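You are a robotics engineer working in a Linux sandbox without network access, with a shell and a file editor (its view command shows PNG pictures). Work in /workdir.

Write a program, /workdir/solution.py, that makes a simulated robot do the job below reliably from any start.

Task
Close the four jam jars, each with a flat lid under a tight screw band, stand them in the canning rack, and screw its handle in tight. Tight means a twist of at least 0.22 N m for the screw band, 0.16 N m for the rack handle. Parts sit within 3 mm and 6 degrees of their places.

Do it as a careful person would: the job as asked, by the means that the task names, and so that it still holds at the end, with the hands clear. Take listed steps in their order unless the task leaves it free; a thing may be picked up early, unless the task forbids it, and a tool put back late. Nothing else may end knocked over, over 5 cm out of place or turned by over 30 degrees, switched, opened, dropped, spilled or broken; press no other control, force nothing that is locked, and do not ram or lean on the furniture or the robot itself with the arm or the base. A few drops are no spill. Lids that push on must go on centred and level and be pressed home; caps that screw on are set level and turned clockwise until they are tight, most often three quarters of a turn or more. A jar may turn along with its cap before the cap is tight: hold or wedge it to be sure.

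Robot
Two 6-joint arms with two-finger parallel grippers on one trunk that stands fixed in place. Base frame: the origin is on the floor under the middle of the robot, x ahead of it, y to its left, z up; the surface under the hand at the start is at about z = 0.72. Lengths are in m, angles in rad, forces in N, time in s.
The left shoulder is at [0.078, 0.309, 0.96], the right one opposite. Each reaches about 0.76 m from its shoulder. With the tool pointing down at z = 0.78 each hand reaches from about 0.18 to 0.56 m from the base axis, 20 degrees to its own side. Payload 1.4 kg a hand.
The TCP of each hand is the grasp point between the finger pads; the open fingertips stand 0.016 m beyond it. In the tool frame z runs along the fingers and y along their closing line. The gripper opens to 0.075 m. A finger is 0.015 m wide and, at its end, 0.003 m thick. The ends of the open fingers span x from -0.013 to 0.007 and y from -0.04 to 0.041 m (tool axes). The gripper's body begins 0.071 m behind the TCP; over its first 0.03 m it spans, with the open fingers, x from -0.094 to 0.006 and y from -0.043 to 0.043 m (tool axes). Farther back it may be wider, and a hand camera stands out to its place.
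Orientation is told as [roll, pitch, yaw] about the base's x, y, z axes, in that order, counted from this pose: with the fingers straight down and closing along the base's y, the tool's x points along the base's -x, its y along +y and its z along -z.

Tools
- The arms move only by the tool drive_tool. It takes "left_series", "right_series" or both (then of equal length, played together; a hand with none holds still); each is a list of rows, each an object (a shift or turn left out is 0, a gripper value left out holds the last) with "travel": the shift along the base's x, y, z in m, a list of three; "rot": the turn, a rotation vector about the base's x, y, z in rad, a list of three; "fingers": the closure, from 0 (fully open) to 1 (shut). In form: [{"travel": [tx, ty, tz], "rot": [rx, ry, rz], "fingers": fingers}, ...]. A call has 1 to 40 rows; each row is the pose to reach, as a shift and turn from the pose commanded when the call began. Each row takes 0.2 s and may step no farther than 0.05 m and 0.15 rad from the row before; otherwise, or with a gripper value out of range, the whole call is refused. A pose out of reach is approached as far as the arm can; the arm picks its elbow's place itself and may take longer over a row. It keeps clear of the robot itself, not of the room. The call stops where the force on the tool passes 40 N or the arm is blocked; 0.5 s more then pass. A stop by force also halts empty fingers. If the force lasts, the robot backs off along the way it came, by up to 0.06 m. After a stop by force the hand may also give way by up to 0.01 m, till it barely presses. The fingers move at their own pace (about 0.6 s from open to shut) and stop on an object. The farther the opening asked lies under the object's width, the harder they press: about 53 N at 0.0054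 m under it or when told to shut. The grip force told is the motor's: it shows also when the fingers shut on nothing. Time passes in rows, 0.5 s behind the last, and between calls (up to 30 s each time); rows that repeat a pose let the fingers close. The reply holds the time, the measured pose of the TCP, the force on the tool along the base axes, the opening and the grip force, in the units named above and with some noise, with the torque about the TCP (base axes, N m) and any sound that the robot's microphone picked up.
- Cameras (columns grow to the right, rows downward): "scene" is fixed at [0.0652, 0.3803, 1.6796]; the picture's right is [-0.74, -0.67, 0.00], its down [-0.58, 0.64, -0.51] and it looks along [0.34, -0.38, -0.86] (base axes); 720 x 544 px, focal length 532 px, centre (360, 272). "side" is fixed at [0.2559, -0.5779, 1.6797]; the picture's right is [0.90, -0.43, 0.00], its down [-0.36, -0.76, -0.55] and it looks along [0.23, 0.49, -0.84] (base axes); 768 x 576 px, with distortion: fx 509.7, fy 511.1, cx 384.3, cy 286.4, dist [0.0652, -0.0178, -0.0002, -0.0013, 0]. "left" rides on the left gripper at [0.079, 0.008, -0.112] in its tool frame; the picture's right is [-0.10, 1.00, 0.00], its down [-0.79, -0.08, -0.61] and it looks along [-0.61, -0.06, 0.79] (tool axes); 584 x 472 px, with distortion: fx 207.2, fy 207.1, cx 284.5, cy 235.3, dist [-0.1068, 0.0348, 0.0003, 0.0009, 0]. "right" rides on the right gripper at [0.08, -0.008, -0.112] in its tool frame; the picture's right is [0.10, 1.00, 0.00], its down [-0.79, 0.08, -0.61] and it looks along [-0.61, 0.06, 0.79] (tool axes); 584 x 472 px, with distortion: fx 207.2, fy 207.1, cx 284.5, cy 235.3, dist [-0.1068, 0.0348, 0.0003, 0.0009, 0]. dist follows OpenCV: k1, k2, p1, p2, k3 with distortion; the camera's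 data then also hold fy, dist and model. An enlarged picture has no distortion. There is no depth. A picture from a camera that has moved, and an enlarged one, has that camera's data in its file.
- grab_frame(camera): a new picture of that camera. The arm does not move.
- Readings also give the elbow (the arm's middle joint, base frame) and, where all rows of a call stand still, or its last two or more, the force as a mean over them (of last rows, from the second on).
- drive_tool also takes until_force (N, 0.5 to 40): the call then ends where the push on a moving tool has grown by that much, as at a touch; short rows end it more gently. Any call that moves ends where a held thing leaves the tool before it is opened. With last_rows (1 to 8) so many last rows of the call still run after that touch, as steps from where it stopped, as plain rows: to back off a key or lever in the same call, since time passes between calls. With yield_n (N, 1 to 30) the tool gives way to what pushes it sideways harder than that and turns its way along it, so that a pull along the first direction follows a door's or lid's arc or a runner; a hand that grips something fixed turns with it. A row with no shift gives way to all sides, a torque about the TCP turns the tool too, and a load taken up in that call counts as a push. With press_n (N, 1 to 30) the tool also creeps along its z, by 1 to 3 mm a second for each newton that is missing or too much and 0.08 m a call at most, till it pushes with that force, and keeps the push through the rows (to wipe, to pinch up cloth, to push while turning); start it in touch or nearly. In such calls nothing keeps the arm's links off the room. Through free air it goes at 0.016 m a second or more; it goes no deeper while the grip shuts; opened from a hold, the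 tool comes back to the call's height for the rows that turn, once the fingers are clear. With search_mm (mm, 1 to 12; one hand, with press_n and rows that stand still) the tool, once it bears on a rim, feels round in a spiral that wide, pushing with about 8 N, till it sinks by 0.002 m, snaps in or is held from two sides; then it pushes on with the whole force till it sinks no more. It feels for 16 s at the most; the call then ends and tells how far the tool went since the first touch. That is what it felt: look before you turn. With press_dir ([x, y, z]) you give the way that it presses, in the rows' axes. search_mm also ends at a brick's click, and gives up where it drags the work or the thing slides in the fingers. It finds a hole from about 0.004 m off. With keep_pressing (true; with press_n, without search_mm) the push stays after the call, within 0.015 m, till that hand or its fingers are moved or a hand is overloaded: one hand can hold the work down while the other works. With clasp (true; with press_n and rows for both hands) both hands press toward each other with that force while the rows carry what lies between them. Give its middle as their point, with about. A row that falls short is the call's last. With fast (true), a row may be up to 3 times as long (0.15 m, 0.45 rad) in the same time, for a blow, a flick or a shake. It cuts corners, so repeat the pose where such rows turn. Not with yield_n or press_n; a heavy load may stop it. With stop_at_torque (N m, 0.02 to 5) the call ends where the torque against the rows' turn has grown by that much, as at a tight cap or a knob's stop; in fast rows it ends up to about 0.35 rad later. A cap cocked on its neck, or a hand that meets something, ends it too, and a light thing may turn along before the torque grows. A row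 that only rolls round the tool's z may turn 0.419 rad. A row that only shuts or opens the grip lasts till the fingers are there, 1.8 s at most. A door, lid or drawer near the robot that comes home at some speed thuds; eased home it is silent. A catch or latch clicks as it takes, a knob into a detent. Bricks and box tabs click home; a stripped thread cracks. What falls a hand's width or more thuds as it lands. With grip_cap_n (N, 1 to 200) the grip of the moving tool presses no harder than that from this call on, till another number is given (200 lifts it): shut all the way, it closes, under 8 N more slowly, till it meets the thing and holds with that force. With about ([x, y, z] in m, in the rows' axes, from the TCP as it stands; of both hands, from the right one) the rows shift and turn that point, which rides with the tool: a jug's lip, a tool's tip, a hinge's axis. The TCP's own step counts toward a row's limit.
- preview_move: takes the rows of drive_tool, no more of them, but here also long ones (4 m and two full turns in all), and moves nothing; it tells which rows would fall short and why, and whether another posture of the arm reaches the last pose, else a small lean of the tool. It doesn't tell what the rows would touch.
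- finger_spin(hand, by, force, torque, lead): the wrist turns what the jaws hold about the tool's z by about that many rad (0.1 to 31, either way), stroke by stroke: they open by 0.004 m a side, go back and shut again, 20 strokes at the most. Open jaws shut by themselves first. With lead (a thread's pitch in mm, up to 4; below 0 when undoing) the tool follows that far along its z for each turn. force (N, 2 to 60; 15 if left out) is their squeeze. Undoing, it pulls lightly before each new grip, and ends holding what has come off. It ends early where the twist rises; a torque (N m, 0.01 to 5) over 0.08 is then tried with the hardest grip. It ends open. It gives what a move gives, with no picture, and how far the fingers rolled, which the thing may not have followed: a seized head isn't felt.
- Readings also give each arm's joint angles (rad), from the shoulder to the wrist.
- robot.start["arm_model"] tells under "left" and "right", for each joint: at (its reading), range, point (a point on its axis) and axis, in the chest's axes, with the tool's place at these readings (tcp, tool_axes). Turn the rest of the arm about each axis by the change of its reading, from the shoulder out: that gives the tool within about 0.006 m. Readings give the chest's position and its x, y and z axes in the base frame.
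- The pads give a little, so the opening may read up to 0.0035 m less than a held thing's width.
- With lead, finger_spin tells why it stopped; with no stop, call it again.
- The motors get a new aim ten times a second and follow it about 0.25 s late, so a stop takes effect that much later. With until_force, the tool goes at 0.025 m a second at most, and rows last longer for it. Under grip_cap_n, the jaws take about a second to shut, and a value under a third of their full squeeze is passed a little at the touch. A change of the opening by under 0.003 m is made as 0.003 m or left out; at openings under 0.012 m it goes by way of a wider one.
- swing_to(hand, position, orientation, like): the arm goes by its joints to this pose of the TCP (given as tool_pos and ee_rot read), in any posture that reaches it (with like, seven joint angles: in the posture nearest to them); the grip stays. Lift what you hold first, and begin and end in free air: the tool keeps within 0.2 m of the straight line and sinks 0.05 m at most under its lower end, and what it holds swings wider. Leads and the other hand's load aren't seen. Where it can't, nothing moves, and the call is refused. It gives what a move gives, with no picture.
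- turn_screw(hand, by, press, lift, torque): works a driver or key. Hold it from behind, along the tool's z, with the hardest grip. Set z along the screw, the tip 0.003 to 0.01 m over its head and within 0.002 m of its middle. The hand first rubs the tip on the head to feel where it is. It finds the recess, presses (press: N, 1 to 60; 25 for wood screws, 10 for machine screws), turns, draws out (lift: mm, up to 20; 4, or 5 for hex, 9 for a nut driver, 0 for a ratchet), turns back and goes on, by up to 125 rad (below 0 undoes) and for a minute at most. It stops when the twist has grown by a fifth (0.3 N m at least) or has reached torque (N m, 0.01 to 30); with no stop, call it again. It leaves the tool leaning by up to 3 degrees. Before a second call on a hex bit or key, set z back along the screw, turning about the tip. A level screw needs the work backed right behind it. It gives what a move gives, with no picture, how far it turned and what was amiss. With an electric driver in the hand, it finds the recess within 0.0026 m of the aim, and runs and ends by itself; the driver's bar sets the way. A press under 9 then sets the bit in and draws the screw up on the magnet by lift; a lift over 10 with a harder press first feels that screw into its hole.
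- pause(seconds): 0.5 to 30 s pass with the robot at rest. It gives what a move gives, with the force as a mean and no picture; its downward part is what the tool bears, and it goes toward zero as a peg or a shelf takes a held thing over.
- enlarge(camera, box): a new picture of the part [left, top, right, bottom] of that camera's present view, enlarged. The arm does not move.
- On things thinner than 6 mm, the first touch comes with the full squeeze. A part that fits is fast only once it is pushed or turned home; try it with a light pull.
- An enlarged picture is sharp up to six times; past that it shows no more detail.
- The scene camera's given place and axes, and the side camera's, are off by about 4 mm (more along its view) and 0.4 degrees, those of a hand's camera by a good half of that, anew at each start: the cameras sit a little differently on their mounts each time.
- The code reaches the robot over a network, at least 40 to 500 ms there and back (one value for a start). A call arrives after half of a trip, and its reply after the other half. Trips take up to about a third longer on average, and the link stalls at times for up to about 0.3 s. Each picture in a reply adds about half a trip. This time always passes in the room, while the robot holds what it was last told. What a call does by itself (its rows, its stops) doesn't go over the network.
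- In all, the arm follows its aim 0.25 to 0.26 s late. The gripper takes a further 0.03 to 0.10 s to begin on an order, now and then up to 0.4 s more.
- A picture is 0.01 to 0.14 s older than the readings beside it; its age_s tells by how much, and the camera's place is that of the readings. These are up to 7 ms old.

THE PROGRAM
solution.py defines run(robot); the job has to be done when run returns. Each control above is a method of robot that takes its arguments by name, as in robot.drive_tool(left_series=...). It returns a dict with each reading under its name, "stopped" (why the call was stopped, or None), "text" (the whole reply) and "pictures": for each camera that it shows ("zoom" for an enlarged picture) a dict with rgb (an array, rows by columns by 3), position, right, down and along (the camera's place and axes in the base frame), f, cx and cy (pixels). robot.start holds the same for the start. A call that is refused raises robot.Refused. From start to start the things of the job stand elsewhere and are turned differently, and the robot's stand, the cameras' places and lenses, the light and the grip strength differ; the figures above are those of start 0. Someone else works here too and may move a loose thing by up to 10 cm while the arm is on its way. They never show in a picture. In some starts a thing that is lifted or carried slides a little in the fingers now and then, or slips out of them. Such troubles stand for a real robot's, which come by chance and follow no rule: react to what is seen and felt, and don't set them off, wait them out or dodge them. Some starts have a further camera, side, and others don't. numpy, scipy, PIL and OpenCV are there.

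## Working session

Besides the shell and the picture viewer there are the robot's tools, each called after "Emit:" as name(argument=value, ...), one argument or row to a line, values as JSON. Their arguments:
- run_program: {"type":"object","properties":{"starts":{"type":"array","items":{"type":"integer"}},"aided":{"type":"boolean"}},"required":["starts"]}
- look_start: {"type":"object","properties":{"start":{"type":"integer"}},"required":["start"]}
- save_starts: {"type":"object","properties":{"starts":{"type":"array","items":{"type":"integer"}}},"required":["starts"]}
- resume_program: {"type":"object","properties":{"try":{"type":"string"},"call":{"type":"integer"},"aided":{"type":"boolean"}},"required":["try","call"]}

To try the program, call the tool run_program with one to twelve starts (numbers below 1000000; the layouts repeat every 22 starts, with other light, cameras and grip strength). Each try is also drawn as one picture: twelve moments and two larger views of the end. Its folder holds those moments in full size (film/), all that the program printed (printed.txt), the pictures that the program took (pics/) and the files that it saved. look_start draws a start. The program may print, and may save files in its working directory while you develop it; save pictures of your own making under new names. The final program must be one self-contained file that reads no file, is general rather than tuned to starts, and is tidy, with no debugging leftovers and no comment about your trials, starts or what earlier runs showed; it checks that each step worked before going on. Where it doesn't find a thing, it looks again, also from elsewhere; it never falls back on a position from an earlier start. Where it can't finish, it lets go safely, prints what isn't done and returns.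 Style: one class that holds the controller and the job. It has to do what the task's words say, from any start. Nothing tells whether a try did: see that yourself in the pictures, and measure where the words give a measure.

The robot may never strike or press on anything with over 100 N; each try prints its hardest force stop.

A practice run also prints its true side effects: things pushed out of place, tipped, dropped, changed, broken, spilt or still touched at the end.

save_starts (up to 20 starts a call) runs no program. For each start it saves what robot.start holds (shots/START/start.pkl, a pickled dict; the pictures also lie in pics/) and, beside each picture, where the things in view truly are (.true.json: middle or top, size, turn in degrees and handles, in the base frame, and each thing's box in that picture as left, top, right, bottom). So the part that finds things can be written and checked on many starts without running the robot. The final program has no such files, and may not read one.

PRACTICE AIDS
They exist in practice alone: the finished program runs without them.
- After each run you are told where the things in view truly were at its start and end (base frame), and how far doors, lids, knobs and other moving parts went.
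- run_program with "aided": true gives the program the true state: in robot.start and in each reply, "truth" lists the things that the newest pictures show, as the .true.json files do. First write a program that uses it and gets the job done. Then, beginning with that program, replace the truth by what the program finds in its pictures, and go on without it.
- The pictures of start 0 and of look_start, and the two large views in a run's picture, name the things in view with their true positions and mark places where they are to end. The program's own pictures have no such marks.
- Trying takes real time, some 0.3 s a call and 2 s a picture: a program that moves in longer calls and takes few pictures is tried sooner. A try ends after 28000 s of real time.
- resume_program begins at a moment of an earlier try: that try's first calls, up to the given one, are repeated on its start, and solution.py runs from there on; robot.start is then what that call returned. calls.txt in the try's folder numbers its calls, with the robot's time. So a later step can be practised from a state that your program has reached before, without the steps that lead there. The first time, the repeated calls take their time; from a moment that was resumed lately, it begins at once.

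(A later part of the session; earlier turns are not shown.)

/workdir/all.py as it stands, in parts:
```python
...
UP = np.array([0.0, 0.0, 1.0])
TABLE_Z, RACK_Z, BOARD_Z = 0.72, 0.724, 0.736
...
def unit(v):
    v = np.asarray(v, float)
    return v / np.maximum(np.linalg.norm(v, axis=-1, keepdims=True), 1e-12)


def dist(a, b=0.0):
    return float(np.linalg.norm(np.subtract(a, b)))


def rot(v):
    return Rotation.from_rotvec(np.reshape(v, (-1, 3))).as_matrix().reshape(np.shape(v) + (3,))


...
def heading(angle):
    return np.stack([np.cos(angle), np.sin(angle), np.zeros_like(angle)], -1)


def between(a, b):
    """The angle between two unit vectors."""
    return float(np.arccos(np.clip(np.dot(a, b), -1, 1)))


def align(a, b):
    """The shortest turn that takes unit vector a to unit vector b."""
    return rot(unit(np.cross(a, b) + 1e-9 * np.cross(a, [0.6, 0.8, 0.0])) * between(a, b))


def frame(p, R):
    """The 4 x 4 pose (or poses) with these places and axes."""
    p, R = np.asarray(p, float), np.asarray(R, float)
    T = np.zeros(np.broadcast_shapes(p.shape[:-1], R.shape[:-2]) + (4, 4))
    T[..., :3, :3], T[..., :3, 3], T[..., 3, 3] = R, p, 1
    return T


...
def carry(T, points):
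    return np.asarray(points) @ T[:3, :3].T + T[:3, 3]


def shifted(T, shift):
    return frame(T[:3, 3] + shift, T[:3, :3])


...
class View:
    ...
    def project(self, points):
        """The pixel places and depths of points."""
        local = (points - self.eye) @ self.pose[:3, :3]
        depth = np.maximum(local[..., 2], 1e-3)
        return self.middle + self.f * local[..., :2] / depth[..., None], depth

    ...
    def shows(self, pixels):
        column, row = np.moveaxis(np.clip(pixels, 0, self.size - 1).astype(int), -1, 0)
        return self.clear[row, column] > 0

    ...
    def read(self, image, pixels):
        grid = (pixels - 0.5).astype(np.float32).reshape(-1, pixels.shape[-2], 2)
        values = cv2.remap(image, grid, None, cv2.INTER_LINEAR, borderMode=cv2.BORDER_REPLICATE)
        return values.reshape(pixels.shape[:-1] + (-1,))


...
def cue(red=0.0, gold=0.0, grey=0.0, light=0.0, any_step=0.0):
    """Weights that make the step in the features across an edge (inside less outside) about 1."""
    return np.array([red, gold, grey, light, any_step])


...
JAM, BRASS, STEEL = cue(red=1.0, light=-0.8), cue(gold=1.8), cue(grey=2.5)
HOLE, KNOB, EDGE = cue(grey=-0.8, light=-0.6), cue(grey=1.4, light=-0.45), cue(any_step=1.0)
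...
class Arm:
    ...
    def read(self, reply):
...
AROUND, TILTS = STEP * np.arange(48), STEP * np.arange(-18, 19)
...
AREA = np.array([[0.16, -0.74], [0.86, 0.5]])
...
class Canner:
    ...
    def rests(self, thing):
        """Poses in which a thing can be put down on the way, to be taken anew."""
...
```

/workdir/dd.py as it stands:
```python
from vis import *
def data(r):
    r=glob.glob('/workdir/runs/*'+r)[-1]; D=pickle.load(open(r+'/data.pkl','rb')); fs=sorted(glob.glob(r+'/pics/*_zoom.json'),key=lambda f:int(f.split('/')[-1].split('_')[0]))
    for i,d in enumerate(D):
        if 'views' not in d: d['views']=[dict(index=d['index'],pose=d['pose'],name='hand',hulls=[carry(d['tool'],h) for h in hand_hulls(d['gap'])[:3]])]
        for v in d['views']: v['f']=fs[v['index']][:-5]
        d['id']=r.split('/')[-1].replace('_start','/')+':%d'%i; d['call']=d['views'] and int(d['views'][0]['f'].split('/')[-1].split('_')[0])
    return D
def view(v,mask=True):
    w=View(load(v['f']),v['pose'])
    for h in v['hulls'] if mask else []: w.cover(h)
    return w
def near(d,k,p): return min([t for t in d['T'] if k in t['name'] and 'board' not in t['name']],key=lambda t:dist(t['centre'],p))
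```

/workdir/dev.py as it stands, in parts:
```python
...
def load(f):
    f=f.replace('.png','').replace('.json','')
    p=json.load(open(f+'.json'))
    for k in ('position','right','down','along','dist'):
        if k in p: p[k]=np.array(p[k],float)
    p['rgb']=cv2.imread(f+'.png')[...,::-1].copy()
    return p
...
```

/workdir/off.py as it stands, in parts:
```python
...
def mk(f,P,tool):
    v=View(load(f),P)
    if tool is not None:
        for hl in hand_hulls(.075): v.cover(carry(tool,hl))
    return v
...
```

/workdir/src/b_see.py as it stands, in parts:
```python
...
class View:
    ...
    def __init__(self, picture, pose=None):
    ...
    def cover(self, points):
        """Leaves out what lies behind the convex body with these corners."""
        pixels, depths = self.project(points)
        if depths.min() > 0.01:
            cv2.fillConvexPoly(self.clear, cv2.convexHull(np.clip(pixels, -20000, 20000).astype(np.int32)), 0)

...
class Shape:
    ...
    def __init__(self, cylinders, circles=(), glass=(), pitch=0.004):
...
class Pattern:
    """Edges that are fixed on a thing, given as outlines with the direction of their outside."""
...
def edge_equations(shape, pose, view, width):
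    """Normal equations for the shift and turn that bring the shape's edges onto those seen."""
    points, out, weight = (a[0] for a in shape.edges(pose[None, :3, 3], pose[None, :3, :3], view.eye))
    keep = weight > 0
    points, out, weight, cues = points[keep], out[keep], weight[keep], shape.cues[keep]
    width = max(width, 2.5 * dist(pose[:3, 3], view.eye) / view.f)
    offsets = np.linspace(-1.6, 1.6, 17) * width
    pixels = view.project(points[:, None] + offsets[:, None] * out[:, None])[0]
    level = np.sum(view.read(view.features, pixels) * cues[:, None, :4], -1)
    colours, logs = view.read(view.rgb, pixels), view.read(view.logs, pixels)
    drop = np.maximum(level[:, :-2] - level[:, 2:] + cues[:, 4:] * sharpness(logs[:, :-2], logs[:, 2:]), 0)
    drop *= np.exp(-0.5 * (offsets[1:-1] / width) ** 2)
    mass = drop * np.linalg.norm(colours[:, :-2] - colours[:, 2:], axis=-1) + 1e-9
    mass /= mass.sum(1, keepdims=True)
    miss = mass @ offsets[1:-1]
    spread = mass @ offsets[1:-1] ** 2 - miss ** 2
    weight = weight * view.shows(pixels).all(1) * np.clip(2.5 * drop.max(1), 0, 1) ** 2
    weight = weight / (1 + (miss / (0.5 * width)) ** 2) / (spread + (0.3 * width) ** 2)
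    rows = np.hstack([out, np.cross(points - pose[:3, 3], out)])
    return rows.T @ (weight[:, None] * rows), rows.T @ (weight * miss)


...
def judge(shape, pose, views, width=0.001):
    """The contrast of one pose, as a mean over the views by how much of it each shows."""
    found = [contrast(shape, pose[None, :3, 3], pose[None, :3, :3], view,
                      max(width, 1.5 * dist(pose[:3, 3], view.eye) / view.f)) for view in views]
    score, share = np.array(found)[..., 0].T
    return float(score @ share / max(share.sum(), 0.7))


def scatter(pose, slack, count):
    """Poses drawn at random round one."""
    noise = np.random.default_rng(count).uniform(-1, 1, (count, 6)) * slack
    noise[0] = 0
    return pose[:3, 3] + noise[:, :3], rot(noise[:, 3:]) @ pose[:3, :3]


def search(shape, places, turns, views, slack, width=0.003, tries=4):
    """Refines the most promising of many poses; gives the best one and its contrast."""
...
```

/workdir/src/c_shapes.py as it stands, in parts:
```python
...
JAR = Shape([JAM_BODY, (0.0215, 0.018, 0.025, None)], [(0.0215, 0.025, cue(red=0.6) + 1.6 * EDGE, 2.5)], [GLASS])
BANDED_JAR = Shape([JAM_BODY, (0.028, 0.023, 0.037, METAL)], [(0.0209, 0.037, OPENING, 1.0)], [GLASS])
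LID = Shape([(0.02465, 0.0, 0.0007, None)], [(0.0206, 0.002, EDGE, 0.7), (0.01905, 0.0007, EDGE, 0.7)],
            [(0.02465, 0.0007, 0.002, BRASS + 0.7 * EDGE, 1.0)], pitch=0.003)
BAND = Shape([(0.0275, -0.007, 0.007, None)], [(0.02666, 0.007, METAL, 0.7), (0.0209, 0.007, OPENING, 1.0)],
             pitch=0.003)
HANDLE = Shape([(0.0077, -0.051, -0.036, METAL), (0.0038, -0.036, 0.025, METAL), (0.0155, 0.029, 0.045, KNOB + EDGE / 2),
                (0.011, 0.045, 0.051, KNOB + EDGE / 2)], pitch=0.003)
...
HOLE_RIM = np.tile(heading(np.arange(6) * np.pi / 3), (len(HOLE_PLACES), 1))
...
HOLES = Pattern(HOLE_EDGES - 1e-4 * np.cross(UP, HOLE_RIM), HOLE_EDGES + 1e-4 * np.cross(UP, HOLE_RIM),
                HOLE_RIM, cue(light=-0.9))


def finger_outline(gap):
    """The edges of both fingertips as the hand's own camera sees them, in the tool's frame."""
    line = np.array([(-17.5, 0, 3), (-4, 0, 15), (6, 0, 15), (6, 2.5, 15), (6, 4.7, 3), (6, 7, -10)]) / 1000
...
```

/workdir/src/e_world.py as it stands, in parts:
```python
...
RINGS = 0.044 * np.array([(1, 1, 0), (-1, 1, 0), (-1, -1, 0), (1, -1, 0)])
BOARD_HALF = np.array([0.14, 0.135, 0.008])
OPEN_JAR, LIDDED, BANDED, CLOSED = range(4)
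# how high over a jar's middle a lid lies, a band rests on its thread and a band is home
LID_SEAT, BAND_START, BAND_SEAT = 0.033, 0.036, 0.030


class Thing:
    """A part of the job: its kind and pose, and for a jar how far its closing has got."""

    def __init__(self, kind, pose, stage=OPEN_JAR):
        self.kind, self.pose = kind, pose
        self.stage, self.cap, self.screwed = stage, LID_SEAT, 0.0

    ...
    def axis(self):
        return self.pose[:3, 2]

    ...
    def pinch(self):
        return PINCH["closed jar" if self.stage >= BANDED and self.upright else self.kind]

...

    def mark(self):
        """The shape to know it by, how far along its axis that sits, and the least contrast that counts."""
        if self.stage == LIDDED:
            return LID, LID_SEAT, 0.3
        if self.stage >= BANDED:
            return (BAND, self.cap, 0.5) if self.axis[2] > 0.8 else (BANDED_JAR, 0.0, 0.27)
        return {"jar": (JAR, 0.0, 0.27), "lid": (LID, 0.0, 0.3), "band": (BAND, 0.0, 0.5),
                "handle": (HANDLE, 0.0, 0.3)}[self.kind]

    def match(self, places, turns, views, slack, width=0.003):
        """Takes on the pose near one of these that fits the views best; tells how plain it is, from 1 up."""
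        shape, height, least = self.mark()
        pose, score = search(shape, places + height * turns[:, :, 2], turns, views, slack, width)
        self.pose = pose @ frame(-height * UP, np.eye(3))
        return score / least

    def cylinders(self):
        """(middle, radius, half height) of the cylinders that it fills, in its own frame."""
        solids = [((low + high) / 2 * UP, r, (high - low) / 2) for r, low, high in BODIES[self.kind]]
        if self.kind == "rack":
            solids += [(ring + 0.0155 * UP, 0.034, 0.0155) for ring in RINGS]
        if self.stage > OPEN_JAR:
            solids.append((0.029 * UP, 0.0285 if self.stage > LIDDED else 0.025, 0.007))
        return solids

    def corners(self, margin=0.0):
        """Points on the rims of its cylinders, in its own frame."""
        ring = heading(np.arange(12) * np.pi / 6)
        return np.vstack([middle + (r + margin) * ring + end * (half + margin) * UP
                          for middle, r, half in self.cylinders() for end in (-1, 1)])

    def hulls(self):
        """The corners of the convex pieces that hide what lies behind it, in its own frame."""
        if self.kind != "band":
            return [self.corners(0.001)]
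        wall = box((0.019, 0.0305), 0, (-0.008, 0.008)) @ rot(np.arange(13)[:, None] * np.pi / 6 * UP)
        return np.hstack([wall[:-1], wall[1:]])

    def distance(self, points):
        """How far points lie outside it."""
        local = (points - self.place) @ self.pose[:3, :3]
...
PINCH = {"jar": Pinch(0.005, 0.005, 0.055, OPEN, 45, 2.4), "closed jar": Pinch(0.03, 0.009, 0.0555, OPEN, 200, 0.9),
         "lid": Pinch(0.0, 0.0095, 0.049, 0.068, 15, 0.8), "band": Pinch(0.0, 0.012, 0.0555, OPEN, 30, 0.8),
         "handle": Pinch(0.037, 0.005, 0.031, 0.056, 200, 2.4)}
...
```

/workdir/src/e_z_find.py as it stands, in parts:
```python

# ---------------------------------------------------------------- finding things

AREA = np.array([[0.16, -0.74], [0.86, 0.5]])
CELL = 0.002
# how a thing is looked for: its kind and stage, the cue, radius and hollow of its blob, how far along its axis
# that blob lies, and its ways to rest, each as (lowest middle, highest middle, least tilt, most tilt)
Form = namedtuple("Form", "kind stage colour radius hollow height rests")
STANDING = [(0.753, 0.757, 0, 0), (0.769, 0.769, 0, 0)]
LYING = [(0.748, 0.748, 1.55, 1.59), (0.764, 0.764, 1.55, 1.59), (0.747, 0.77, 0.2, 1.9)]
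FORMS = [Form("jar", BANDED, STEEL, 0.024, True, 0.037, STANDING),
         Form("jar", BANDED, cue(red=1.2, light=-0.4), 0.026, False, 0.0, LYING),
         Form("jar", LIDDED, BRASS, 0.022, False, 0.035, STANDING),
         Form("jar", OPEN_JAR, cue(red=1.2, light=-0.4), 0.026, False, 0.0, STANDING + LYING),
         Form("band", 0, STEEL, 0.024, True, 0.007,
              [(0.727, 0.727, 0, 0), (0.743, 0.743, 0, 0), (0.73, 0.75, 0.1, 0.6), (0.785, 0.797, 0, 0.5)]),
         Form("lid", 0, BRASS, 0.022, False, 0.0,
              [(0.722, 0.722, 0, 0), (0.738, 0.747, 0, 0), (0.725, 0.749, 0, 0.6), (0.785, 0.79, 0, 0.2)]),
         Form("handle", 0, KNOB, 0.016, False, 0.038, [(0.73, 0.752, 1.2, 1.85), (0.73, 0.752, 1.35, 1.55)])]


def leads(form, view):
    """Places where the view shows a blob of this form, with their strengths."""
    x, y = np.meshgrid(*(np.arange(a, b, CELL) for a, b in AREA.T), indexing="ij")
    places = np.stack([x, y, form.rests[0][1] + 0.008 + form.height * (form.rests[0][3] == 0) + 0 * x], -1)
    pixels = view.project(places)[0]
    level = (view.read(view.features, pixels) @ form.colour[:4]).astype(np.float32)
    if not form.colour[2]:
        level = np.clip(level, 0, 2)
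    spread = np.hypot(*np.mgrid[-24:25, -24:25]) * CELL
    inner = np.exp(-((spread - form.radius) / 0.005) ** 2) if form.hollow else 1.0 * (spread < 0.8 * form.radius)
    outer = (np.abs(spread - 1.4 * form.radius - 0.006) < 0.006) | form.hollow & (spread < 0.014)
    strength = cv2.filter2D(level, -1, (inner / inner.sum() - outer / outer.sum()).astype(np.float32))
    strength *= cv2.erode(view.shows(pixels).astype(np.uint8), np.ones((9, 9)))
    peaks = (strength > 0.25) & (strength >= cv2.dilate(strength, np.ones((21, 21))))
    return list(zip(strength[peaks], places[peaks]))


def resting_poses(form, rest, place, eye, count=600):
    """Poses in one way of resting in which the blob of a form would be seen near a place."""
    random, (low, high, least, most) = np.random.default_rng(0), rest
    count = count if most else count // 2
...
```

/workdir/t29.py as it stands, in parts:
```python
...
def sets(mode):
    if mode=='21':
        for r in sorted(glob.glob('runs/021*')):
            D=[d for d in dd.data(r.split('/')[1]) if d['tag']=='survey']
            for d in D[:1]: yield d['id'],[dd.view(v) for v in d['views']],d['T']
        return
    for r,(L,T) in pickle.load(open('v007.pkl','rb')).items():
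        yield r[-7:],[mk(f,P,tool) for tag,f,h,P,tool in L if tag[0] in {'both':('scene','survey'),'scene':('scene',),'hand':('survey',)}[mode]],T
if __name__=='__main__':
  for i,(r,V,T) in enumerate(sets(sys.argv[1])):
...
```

View /workdir/v/a.png

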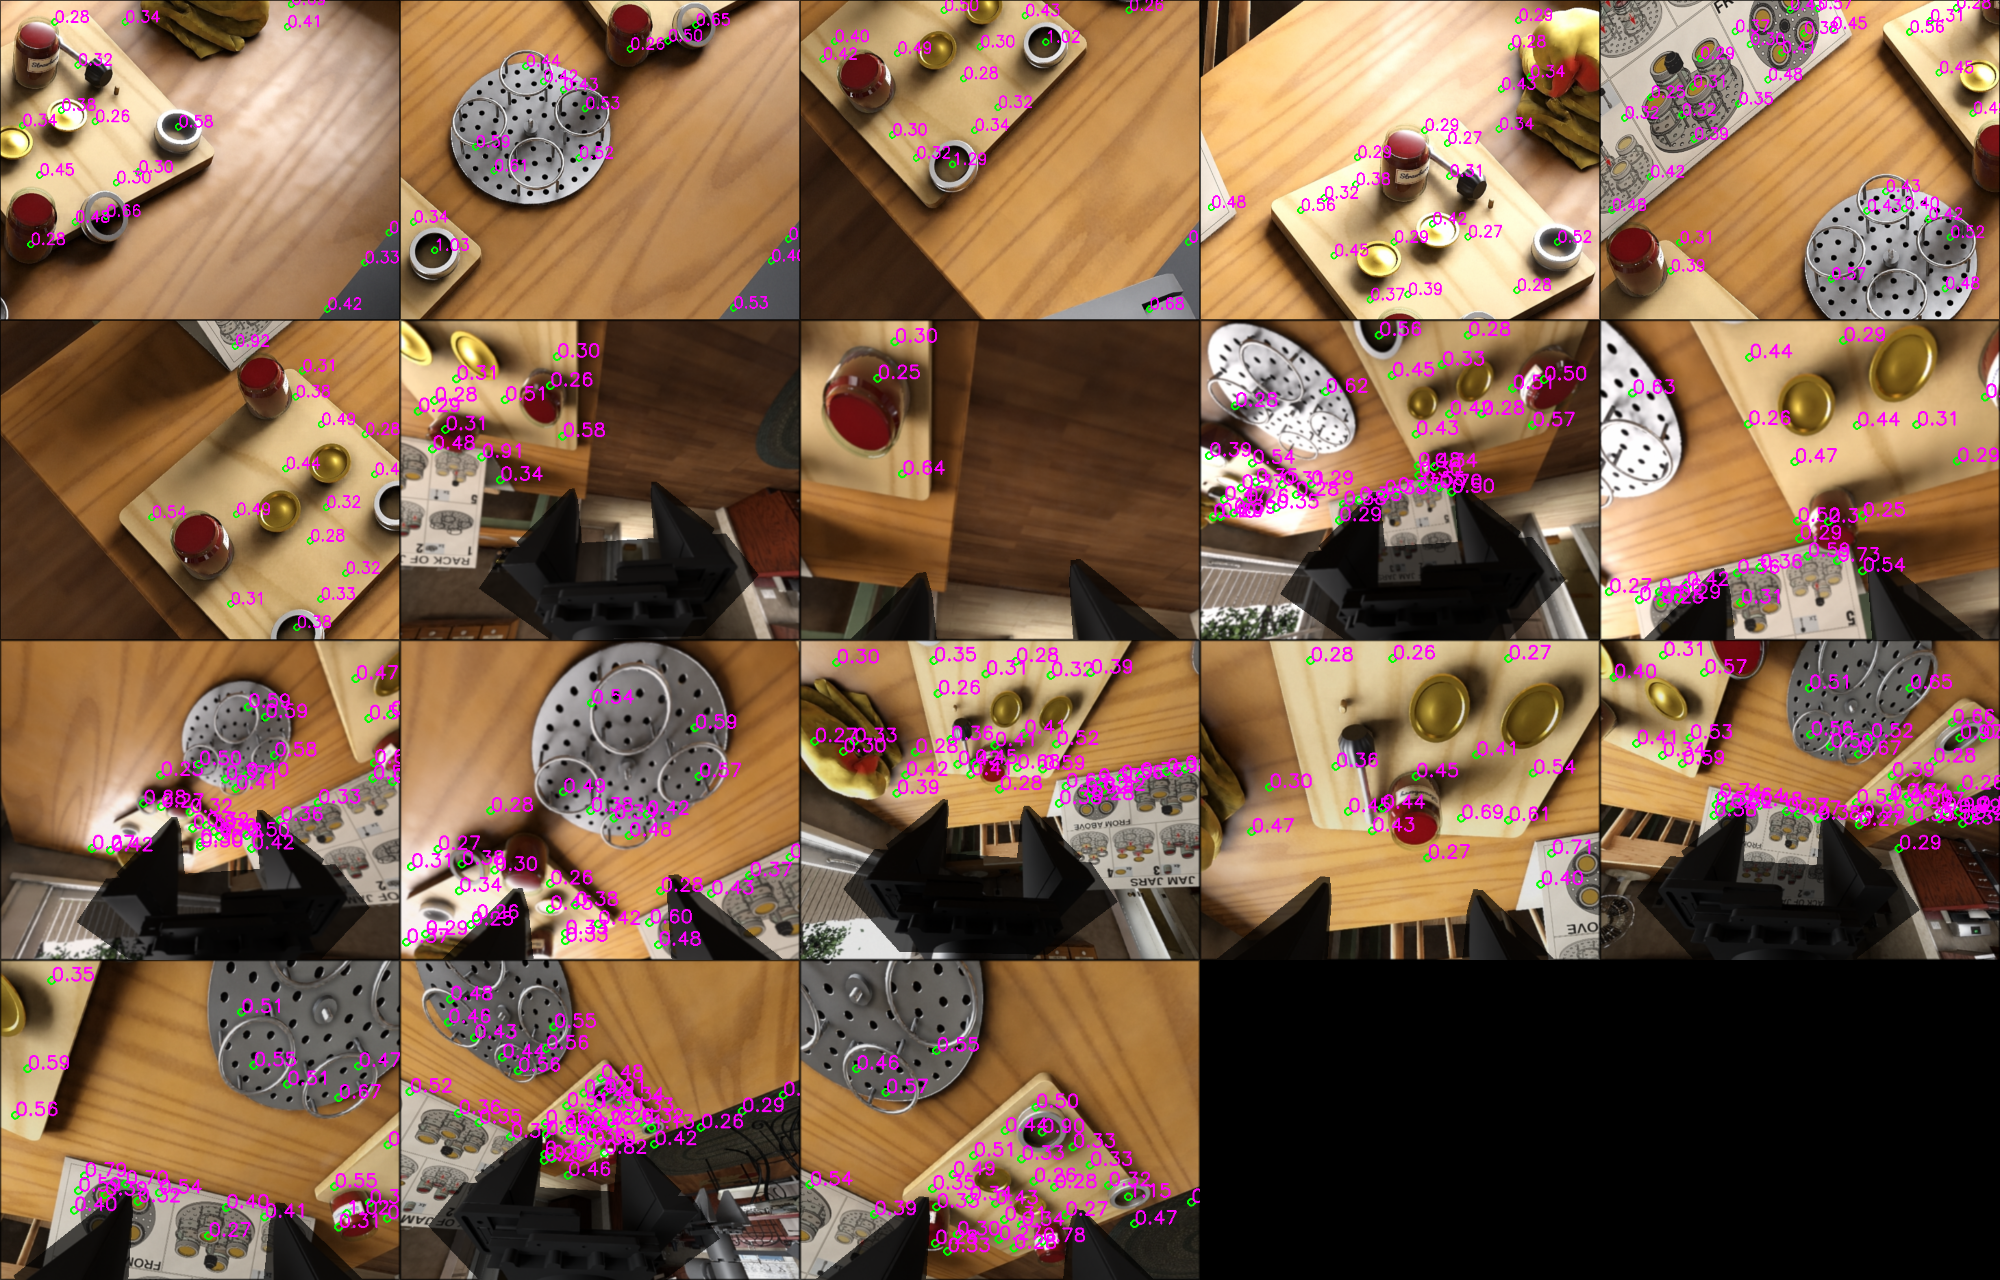

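```bash
cd /workdir; cat > t31.py <<'E'
from t29 import *
CELL=.003
x,y=np.meshgrid(*(np.arange(a,b,CELL) for a,b in AREA.T),indexing='ij')
def ld(z,steps,view):
    places=np.stack([x,y,z+0*x],-1); pixels=view.project(places)[0]; flat=cv2.blur(view.read(view.features,pixels),(2,2),anchor=(0,0)) if 0 else view.read(view.features,pixels)
    shown=view.shows(pixels); S=[]
    for inner,outer,colour in steps:
        level=np.where(shown,flat@colour[:4],np.nan).astype(np.float32)
        S+=[np.subtract(*(np.roll(level,np.round(-r*way/CELL).astype(int),(0,1)) for r in (inner,outer))) for way in heading(AROUND[::3])[:,:2]]
    st=np.nan_to_num(np.clip(S,-.3,1)).mean(0)
    pk=(st>.2)&(st>=cv2.dilate(st,np.ones((13,13))))
    return [(s,p,view.eye) for s,p in zip(st[pk],places[pk])]
C={'band':[(.745,[(.014,.024,HOLE),(.024,.035,STEEL)]),(.745,[(.014,.024,cue(light=-1.)),(.024,.036,STEEL)]),(.745,[(.014,.024,cue(light=-1.5)),(.024,.036,STEEL),(.012,.036,STEEL)]),(.745,[(.014,.024,cue(light=-1.5)),(.012,.036,STEEL)])],
   'lid':[(.745,[(.016,.032,BRASS)]),(.745,[(.016,.032,BRASS),(.008,.032,BRASS)]),(.745,[(.016,.032,1.5*BRASS)])],
   'jar':[(.77,[(.014,.042,cue(red=1.2,light=-.4))]),(.77,[(.014,.042,JAM)]),(.775,[(.012,.036,JAM),(.012,.05,JAM)])],
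   'handle':[(.75,[(.007,.024,KNOB)]),(.75,[(.007,.024,cue(light=-1.)),(.007,.024,STEEL)]),(.75,[(.007,.024,cue(light=-.7)),(.007,.024,.6*STEEL)]),(.75,[(.009,.024,cue(light=-.7,red=-.5))])]}
if __name__=='__main__':
  R={}
  for mode in sys.argv[1:]:
    for r,V,T in sets(mode):
        rk=[t for t in T if 'canning' in t['name']][0]
        for k,L in C.items():
            tt=[t for t in T if k in t['name'] and 'board' not in t['name']]
            for i,(z,steps) in enumerate(L):
                B=sorted([b for v in V for b in ld(z,steps,v)],key=lambda b:-b[0]); hit=[None]*len(tt); false=[]
                for s,p,eye in B:
                    e=[dist(np.cross(unit(p-eye),t['centre']-p)) for t in tt]; j=int(np.argmin(e))
                    if e[j]<(.05 if k=='handle' else .025):
                        if hit[j] is None: hit[j]=(len(false),s)
                    elif dist(p[:2],rk['centre'][:2])>.11 and all(dist(p,f)>.02 for f in false): false.append(p)
                R.setdefault((mode,k,i),[]).extend(h or (99,0) for h in hit)
  for k,v in R.items(): v=np.array(v); print(k,'false before: ',np.sort(v[:,0])[::-1][:9].astype(int),'least',np.sort(v[:,1])[:5].round(2),len(v))
E
export OMP_NUM_THREADS=1; (python3 t31.py scene 21 > m1.txt & python3 t31.py both; wait; cat m1.txt)
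```

```text
('both', 'band', 0) false before:  [42  0  0  0  0  0  0  0  0] least [0.31 0.54 0.63 0.64 0.83] 40
('both', 'band', 1) false before:  [18  0  0  0  0  0  0  0  0] least [0.34 0.55 0.64 0.66 0.88] 40
('both', 'band', 2) false before:  [5 0 0 0 0 0 0 0 0] least [0.46 0.57 0.62 0.66 0.67] 40
('both', 'band', 3) false before:  [4 2 2 2 1 1 1 1 1] least [0.51 0.56 0.57 0.58 0.58] 40
('both', 'lid', 0) false before:  [0 0 0 0 0 0 0 0 0] least [0.73 0.84 0.85 0.9  0.96] 40
('both', 'lid', 1) false before:  [0 0 0 0 0 0 0 0 0] least [0.74 0.86 0.86 0.92 0.96] 40
('both', 'lid', 2) false before:  [0 0 0 0 0 0 0 0 0] least [0.75 0.88 0.88 1.   1.  ] 40
('both', 'jar', 0) false before:  [5 3 3 3 3 2 2 2 2] least [0.74 0.86 0.86 0.89 0.92] 40
('both', 'jar', 1) false before:  [162  21   6   5   5   3   3   3   3] least [0.26 0.82 0.9  0.91 0.91] 40
('both', 'jar', 2) false before:  [31 11  8  8  7  4  3  3  3] least [0.62 0.87 0.87 0.89 0.91] 40
('both', 'handle', 0) false before:  [6 3 0 0 0 0 0 0 0] least [0.73 0.78 0.79 0.91 0.92] 10
('both', 'handle', 1) false before:  [3 1 0 0 0 0 0 0 0] least [0.63 0.71 0.72 0.81 0.82] 10
('both', 'handle', 2) false before:  [5 1 0 0 0 0 0 0 0] least [0.48 0.56 0.57 0.62 0.64] 10
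('both', 'handle', 3) false before:  [4 4 4 4 4 3 3 3 3] least [0.72 0.79 0.79 0.8  0.82] 10
('scene', 'band', 0) false before:  [16  0  0  0  0  0  0  0  0] least [0.31 0.52 0.54 0.59 0.63] 40
('scene', 'band', 1) false before:  [5 1 0 0 0 0 0 0 0] least [0.34 0.55 0.57 0.59 0.64] 40
('scene', 'band', 2) false before:  [1 1 1 1 1 0 0 0 0] least [0.46 0.56 0.57 0.57 0.59] 40
('scene', 'band', 3) false before:  [10 10  7  6  4  3  3  3  3] least [0.4  0.44 0.45 0.45 0.48] 40
('scene', 'lid', 0) false before:  [99 11  9  6  4  4  4  3  3] least [0.   0.33 0.35 0.36 0.36] 40
('scene', 'lid', 1) false before:  [6 5 4 4 3 2 2 1 1] least [0.39 0.39 0.41 0.42 0.44] 40
('scene', 'lid', 2) false before:  [99 10  7  6  5  5  4  4  4] least [0.   0.42 0.42 0.49 0.49] 40
('scene', 'jar', 0) false before:  [99  5  3  2  2  1  1  1  1] least [0.   0.64 0.8  0.83 0.85] 40
('scene', 'jar', 1) false before:  [61 10 10  4  3  3  2  2  2] least [0.26 0.69 0.82 0.83 0.83] 40
('scene', 'jar', 2) false before:  [99 63 12 12 12  9  7  5  4] least [0.   0.21 0.64 0.71 0.8 ] 40
('scene', 'handle', 0) false before:  [6 2 0 0 0 0 0 0 0] least [0.61 0.73 0.77 0.78 0.79] 10
('scene', 'handle', 1) false before:  [16  2  0  0  0  0  0  0  0] least [0.44 0.62 0.62 0.71 0.72] 10
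('scene', 'handle', 2) false before:  [6 2 0 0 0 0 0 0 0] least [0.4  0.47 0.51 0.55 0.56] 10
('scene', 'handle', 3) false before:  [5 4 4 3 3 3 3 3 3] least [0.6  0.71 0.78 0.79 0.79] 10
('21', 'band', 0) false before:  [12  0  0  0  0  0  0  0  0] least [0.33 0.59 0.68 0.73 0.77] 24
('21', 'band', 1) false before:  [3 0 0 0 0 0 0 0 0] least [0.43 0.61 0.73 0.76 0.78] 24
('21', 'band', 2) false before:  [1 1 0 0 0 0 0 0 0] least [0.55 0.62 0.64 0.64 0.7 ] 24
('21', 'band', 3) false before:  [2 1 1 1 1 1 1 1 1] least [0.53 0.54 0.58 0.6  0.6 ] 24
('21', 'lid', 0) false before:  [0 0 0 0 0 0 0 0 0] least [0.9  0.91 0.93 0.93 0.95] 24
('21', 'lid', 1) false before:  [0 0 0 0 0 0 0 0 0] least [0.77 0.85 0.85 0.89 0.9 ] 24
('21', 'lid', 2) false before:  [0 0 0 0 0 0 0 0 0] least [1. 1. 1. 1. 1.] 24
('21', 'jar', 0) false before:  [1 1 1 1 0 0 0 0 0] least [0.88 0.96 0.96 0.97 0.98] 24
('21', 'jar', 1) false before:  [1 1 1 0 0 0 0 0 0] least [0.9  0.96 0.96 0.97 0.97] 24
('21', 'jar', 2) false before:  [1 1 1 1 0 0 0 0 0] least [0.88 0.95 0.97 0.97 0.97] 24
('21', 'handle', 0) false before:  [0 0 0 0 0 0] least [0.92 0.93 0.97 0.97 0.97] 6
('21', 'handle', 1) false before:  [2 1 0 0 0 0] least [0.7  0.77 0.79 0.87 0.91] 6
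('21', 'handle', 2) false before:  [1 0 0 0 0 0] least [0.61 0.63 0.65 0.66 0.72] 6
('21', 'handle', 3) false before:  [43 10  7  4  2  0] least [0.37 0.56 0.68 0.86 0.88] 6
```

```bash
cd /workdir
python3 - <<'E'
import re
def sub(f,a,b,n=1):
    s=open(f).read(); assert a in s,(f,a); open(f,'w').write(s.replace(a,b) if n==0 else s.replace(a,b,n))
# edge_equations: nothing in view
sub('src/b_see.py','''    keep = weight > 0
    points, out''','''    keep = weight >= min(weight.max(), 1e-9)
    points, out''')
sub('src/c_shapes.py','''                HOLE_RIM, cue(light=-0.9))
''','''                HOLE_RIM, cue(light=-0.9))
BOARD_HALF, SIDES = np.array([0.14, 0.135, 0.008]), heading(np.arange(4) * np.pi / 2)
BOARD = Pattern(*((SIDES + UP + 0.9 * end * np.cross(UP, SIDES)) * BOARD_HALF for end in (-1, 1)), SIDES,
                cue(grey=1.8, light=0.8), count=12)
''')
f='src/e_world.py'
sub(f,'''BOARD_HALF = np.array([0.14, 0.135, 0.008])
OPEN_JAR, LIDDED, BANDED, CLOSED = range(4)''','''BARE, LIDDED, BANDED = range(3)''')
sub(f,'''LID_SEAT, BAND_START, BAND_SEAT = 0.033, 0.036, 0.030
''','''LID_SEAT, BAND_START, BAND_SEAT = 0.033, 0.036, 0.030
# the shape that a thing is known by, and the least contrast that counts
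MARKS = {"jar": (JAR, 0.27), "lid": (LID, 0.3), "band": (BAND, 0.5), "handle": (HANDLE, 0.3),
         "rack": (HOLES, 0.35), "board": (BOARD, 0.25)}
''')
sub(f,'''    def __init__(self, kind, pose, stage=OPEN_JAR):
        self.kind, self.pose = kind, pose
        self.stage, self.cap, self.screwed = stage, LID_SEAT, 0.0''','''    def __init__(self, kind, pose, stage=BARE):
        self.kind, self.pose = kind, pose
        self.stage, self.cap, self.screwed, self.tight = stage, LID_SEAT, 0.0, False''')
sub(f,'''        return PINCH["closed jar" if self.stage >= BANDED and self.upright else self.kind]''','''        if self.stage == BANDED and self.upright:
            return PINCH["closed jar"]._replace(height=self.cap)
        return PINCH[self.kind]''')
s=open(f).read(); a=s.index('    def mark(self)'); b=s.index('    def cylinders(self)')
s=s[:a]+'''    def mark(self):
        """The shape to know it by, the least contrast that counts, and how far along its axis the shape sits."""
        if self.stage == BANDED and self.axis[2] < 0.8:
            return BANDED_JAR, MARKS["jar"][1], 0.0
        return (*MARKS[(self.kind, "lid", "band")[self.stage]], self.cap if self.stage else 0.0)

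    def slack(self):
        """How far a look may correct its place and its axes, as it rests."""
        if self.kind in ("rack", "board"):
            return np.array([0.005, 0.005, 0.002 if self.kind == "rack" else 1e-4, 1e-4, 1e-4, 0.05])
        if self.kind == "jar" and self.upright:
            return np.array([0.005, 0.005, 0.003 if self.stage else 0.0004, *[0.01 if self.stage == BANDED else 1e-4] * 3])
        return np.array([0.005, 0.005, 0.002, *[0.01 if self.upright else 0.05] * 3])

    def match(self, places, turns, views, slack, width=0.003, tries=4):
        """The pose near one of these that fits the views best, and how plainly it shows: from 1 up it counts."""
        shape, least, height = self.mark()
        pose, score = search(shape, places + height * turns[:, :, 2], turns, views, slack, width, tries)
        return shifted(pose, -height * pose[:3, 2]), score / least

    def locate(self, views):
        """Looks for it where it was and then round about, and takes on its pose; tells if it is seen."""
        slack = self.slack()
        found = self.match(*scatter(self.pose, slack, 200), views, slack, 0.002)
        if found[1] < 1.5:
            farther = self.match(*scatter(self.pose, slack * [5, 5, 1, 3, 3, 3], 1500), views, slack)
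            found = farther if farther[1] > found[1] + 0.3 else found
        if found[1] < 1:
            return False
        pose, before = found[0], self.pose
        if self.stage == BANDED and self.upright:
            band = carry(pose, self.cap * UP)
            self.cap = self.cap if self.tight else band[2] - before[2, 3]
            pose = frame(band - self.cap * UP, np.eye(3))
        if self.kind != "handle" and between(pose[:3, 2], UP) < 0.05:
            pose = frame(pose[:3, 3], align(pose[:3, 2], UP) @ pose[:3, :3])
        turn = pose[:3, :3] if self.kind in ("rack", "board") else align(before[:3, 2], pose[:3, 2]) @ before[:3, :3]
        self.pose = frame(pose[:3, 3], turn)
        return True

'''+s[b:]
s=s.replace('self.stage > OPEN_JAR','self.stage > BARE')
open(f,'w').write(s)
open('src/e_z_find.py','w').write('''

# ---------------------------------------------------------------- finding things

AREA, CELL = np.array([[0.16, -0.74], [0.86, 0.5]]), 0.003
# how a thing is looked for: its kind and stage, how far along its axis its blob lies, the steps in colour that
# make the blob, as (inner radius, outer radius, cue), and its ways to rest, as (least and most height, same for tilt)
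Form = namedtuple("Form", "kind stage height steps rests")
RING = [(0.014, 0.024, cue(light=-1.5)), (0.024, 0.036, STEEL), (0.012, 0.036, STEEL)]
DISC = [(0.016, 0.032, 1.2 * BRASS), (0.008, 0.032, 1.2 * BRASS)]
RED = [(0.014, 0.042, cue(red=1.2, light=-0.4))]
STANDING = [(0.753, 0.757, 0, 0), (0.769, 0.769, 0, 0)]
LYING = [(0.748, 0.748, 1.55, 1.59), (0.764, 0.764, 1.55, 1.59), (0.747, 0.77, 0.2, 1.9)]
FORMS = [Form("jar", BANDED, 0.037, RING, STANDING), Form("jar", BANDED, 0.0, RED, LYING),
         Form("jar", LIDDED, 0.035, DISC, STANDING), Form("jar", BARE, 0.0, RED, STANDING + LYING),
         Form("band", BARE, 0.007, RING,
              [(0.727, 0.727, 0, 0), (0.743, 0.743, 0, 0), (0.73, 0.75, 0.1, 0.6), (0.785, 0.797, 0, 0.5)]),
         Form("lid", BARE, 0.0, DISC,
              [(0.722, 0.722, 0, 0), (0.738, 0.747, 0, 0), (0.725, 0.749, 0, 0.6), (0.785, 0.79, 0, 0.2)]),
         Form("handle", BARE, 0.038, [(0.007, 0.024, KNOB)],
              [(0.73, 0.752, 1.35, 1.55), (0.73, 0.752, 1.2, 1.85), (0.784, 0.79, 0, 0)])]


def leads(form, view):
    """Places where the view shows a blob of this form, with their strengths."""
    x, y = np.meshgrid(*(np.arange(a, b, CELL) for a, b in AREA.T), indexing="ij")
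    places = np.stack([x, y, form.rests[0][1] + 0.008 + form.height * (form.rests[0][3] == 0) + 0 * x], -1)
    pixels = view.project(places)[0]
    features = np.where(view.shows(pixels)[..., None], view.read(view.features, pixels), np.nan)
    strength = np.zeros(x.shape, np.float32)
    for inner, outer, colour in form.steps:
        level = (features @ colour[:4]).astype(np.float32)
        for way in heading(AROUND[::3])[:, :2]:
            inside, outside = (np.roll(level, np.round(-r * way / CELL).astype(int), (0, 1)) for r in (inner, outer))
            strength += np.nan_to_num(np.clip(inside - outside, -0.3, 1)) / (16 * len(form.steps))
    peaks = (strength > 0.3) & (strength >= cv2.dilate(strength, np.ones((13, 13))))
    return list(zip(strength[peaks], places[peaks]))


def resting_poses(form, rest, place, eye):
    """Poses in one way of resting in which the blob of a form would be seen near a place."""
    random, (low, high, least, most) = np.random.default_rng(0), rest
    count = 500 if most else 150
    turns = rot(random.uniform(least, most, (count, 1)) * heading(random.uniform(0, 2 * np.pi, count)))
    blob, sight = turns[:, :, 2] * form.height, (place - eye) / (place - eye)[2]
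    places = place + sight * (random.uniform(low, high, count) + blob[:, 2] - place[2])[:, None] - blob
    return places + random.uniform(-0.4, 0.4, places.shape) * [1, 1, 0] * form.steps[0][1], turns


def best_views(views, place, count=3):
    """The views that show a place largest, each from another standpoint."""
    chosen, round_it = [], place + 0.02 * SIDES
    for view in sorted(views, key=lambda view: dist(view.eye, place) / view.f / unit(view.eye - place)[2]):
        if view.shows(view.project(round_it)[0]).sum() > 2 and all(dist(view.eye, v.eye) > 0.02 for v in chosen):
            chosen.append(view)
    return chosen[:count]


def find(form, views, most):
    """What looks like this form at its most telling blobs, as (plainness, thing)."""
    found, tried = [], []
    blobs = [(strength, place, view.eye) for view in views for strength, place in leads(form, view)]
    for _, place, eye in sorted(blobs, key=lambda blob: -blob[0]):
        sight, showing = unit(place - eye), best_views(views, place)
        if not showing or any(dist(np.cross(sight, other - place)) < 0.015 for other in tried):
            continue
        if len(tried) < most:
            options = []
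            for rest in form.rests:
                places, turns = resting_poses(form, rest, place, eye)
                thing = Thing(form.kind, frame(places[0], turns[0]), form.stage)
                slack = [0.01, 0.01, 0.0005 + (rest[1] - rest[0]) / 10, *[1e-4 + 0.05 * bool(rest[3])] * 3]
                thing.pose, plainness = thing.match(places, turns, showing, slack, 0.004, 3 if rest[3] else 1)
                options.append((plainness - 0.15 * (rest[3] - rest[2] > 0.1), thing))
            found.append(max(options, key=lambda option: option[0]))
            tried.append(carry(found[-1][1].pose, form.height * UP))
    return found


def find_board(views, side):
    guess = frame([0.55, 0.3 * side, BOARD_Z - BOARD_HALF[2]], np.eye(3))
    poses = scatter(guess, [0.13, 0.25, 0, 0, 0, 0.7], 5000)
    return Thing("board", search(BOARD, *poses, views, [0.03, 0.03, 1e-4, 1e-4, 1e-4, 0.2], 0.012, 6)[0])
''')
E
cat > t29.py <<'E'
import sys,time
from off import *
import dd
def sets(mode):
    if mode=='21':
        for r in sorted(glob.glob('runs/021*')):
            D=[d for d in dd.data(r.split('/')[1]) if d['tag']=='survey']
            for d in D[:1]: yield d['id'],[dd.view(v) for v in d['views']],d['T']
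        return
    for r,(L,T) in pickle.load(open('v007.pkl','rb')).items():
        yield r[-7:],[mk(f,P,tool) for tag,f,h,P,tool in L if tag[0] in {'both':('scene','survey'),'scene':('scene',),'hand':('survey',)}[mode]],T
if __name__=='__main__':
  for i,(r,V,T) in enumerate(sets(sys.argv[1])):
    if i%2!=int(sys.argv[2]): continue
    t0=time.time(); s=r[-6:]
    B=[find_board(V,sd) for sd in (1,-1)]; tt=[t for t in T if 'board' in t['name']]
    for b in B: s+=' B%d(%d)'%(judge(BOARD,b.pose,V,.002)*100,min(dist(t['centre'][:2],b.place[:2]) for t in tt)*1e3)
    rk=[t for t in T if 'canning' in t['name']][0]
    for v in V: v.cover(carry(frame(np.r_[rk['centre'][:2],RACK_Z],np.eye(3)),Thing('rack',None).corners()))
    for form in FORMS[3:]:
        k=form.kind; tt=[t for t in T if k in t['name'] and 'board' not in t['name']]; s+=' |'+k[:3]+str(form.stage or ''); kept=[]
        for sc,th in sorted(find(form,V,len(tt)+4),key=lambda f:-f[0]):
            if any(dist(th.place,o.place)<.03 for o in kept): continue
            kept.append(th)
            if len(kept)>len(tt)+1: break
            t=min(tt,key=lambda t:dist(t['centre'],th.place)); e=dist(t['centre'],th.place)*1e3; ti=np.degrees(between(th.axis,UP))-t['tilt']
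            s+=' %.1f'%sc+('x' if e>30 else '' if e<5 and abs(ti)<6 else '(%d,%d)'%(e,ti))
    print(s,'%ds'%(time.time()-t0),flush=True)
E
export OMP_NUM_THREADS=1; for m in scene both 21; do echo $m; (python3 t29.py $m 0 & python3 t29.py $m 1; wait); done
```

```text
scene
start0 B92(1) B52(2) |jar 2.5 2.0 |ban 1.9 1.9 1.6(20,0) 1.4(6,-2) 0.9x |lid 2.2(29,0) 2.2(29,0) 1.5(7,0) 1.4(4,6) 0.9x |han 0.9(5,0) 0.6x 8s
tart12 B75(600) B72(3) |jar 2.6(19,0) 2.3 |ban 1.8 1.6x 1.6x 1.2(6,1) 1.0x |lid 2.1(7,0) 2.0(10,0) 1.8 1.6(5,4) 0.8x |han 2.2(13,1) 1.1x 8s
tart13 B79(589) B47(26) |jar 2.7(25,0) 2.1 2.1(25,-1) 1.7(18,89) 1.4x |ban 1.9 1.8 1.8 1.3(6,0) 0.7x |lid 2.0 1.8(4,13) 1.5 0.9x 0.8(27,7) |han 2.0x 0.8x 9s
tart17 B94(0) B78(1) |jar 2.2 2.1 1.8 1.7(23,4) 1.4x |ban 1.8 1.7 1.6(28,0) 1.2 1.0x |lid 2.1x 2.0(11,0) 2.0 1.8x 0.9x |han 1.6(8,0) 1.5x 9s
tart21 B90(2) B77(1) |jar 2.7 2.5 |ban 1.9 1.8 1.8(17,0) 1.3 0.6x |lid 2.1 2.1(8,0) 2.0(3,9) 1.7 0.7x |han 1.4(25,3) 0.9x 10s
tart46 B96(0) B76(0) |jar 2.5 2.4 |ban 2.0 2.0 1.9 1.8(23,0) 1.0x |lid 2.2 1.9x 1.5 1.2(11,6) 1.1x |han 1.4(11,0) 1.2x 10s
tart48 B97(2) B66(608) |jar 2.5(22,0) 1.8x 1.3x 1.2(18,0) 1.1x |ban 1.9 1.9 1.8 1.7(17,0) 0.6x |lid 2.2(29,0) 2.1(28,0) 1.5(9,2) 1.2 1.0x |han 1.0x 0.8x 9s
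tart52 B55(1) B53(2) |jar 2.4 2.2(16,6) 2.2(22,69) 2.1 1.4x |ban 2.0 2.0 1.9 1.4 1.1x |lid 2.1 1.8(4,18) 1.0x 0.8x 0.8x |han 1.3(17,-10) 0.4x 10s
tart58 B65(21) B64(559) |jar 2.5(27,87) 2.2 1.8(6,2) 1.6x 1.4(23,90) |ban 1.4 1.4 1.0x 0.9x 0.6(4,-17) |lid 1.8(6,0) 1.8 1.7(4,7) 1.7 |han 2.3 1.0x 9s
tart60 B78(591) B68(1) |jar 2.4 2.0(14,3) 2.0(16,89) 1.2x |ban 1.9 1.9(22,0) 1.7(24,0) 1.6(5,0) 1.4x |lid 1.8x 1.7(3,27) 1.1x 0.9(29,11) 0.8x |han 1.7(5,5) 0.6x 9s
both
start0 B63(1) B58(2) |jar 2.3 2.3 |ban 1.6 1.6 1.2 0.5x 0.2x |lid 1.9 1.8 1.6 1.5 0.8x |han 1.6x 0.9 28s
tart13 B66(589) B49(22) |jar 2.5 2.1 1.3 1.3x |ban 1.7 1.6 1.5 1.2 0.4x |lid 1.6 1.5 1.4 1.3(5,0) 0.6x |han 1.2(27,-6) 1.0x 25s
tart21 B70(2) B67(1) |jar 2.6 2.3 |ban 1.5 1.5 1.4 1.2 0.3x |lid 1.9 1.9 1.7 1.6 0.7x |han 1.7 0.6x 26s
tart48 B80(2) B72(608) |jar 2.4 |ban 1.6 1.6 1.6 1.5 0.4x |lid 1.8 1.7 1.6 1.5 0.8x |han 1.0 0.5x 26s
tart58 B55(2) B71(558) |jar 2.3 |ban 1.5 1.5 1.3 0.5(5,-10) 0.4x |lid 1.9 1.8 1.8 1.5 0.9x |han 2.2 1.8x 24s
21Traceback (most recent call last):
  File "/workdir/t29.py", line 13, in <module>
    for i,(r,V,T) in enumerate(sets(sys.argv[1])):
                     ~~~~~~~~~^^^^^^^^^^^^^^^^^^^
  File "/workdir/t29.py", line 11, in sets
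    yield r[-7:],[mk(f,P,tool) for tag,f,h,P,tool in L if tag[0] in {'both':('scene','survey'),'scene':('scene',),'hand':('survey',)}[mode]],T
                  ~~^^^^^^^^^^
  File "/workdir/off.py", line 22, in mk
    v=View(load(f),P)
      ^^^^
NameError: name 'View' is not defined
Traceback (most recent call last):
  File "/workdir/t29.py", line 17, in <module>
    for b in B: s+=' B%d(%d)'%(judge(BOARD,b.pose,V,.002)*100,min(dist(t['centre'][:2],b.place[:2]) for t in tt)*1e3)
                                                              ~~~^^^^^^^^^^^^^^^^^^^^^^^^^^^^^^^^^^^^^^^^^^^^^^^
ValueError: min() iterable argument is empty
Traceback (most recent call last):
  File "/workdir/t29.py", line 17, in <module>
    for b in B: s+=' B%d(%d)'%(judge(BOARD,b.pose,V,.002)*100,min(dist(t['centre'][:2],b.place[:2]) for t in tt)*1e3)
                                                              ~~~^^^^^^^^^^^^^^^^^^^^^^^^^^^^^^^^^^^^^^^^^^^^^^^
ValueError: min() iterable argument is empty
```

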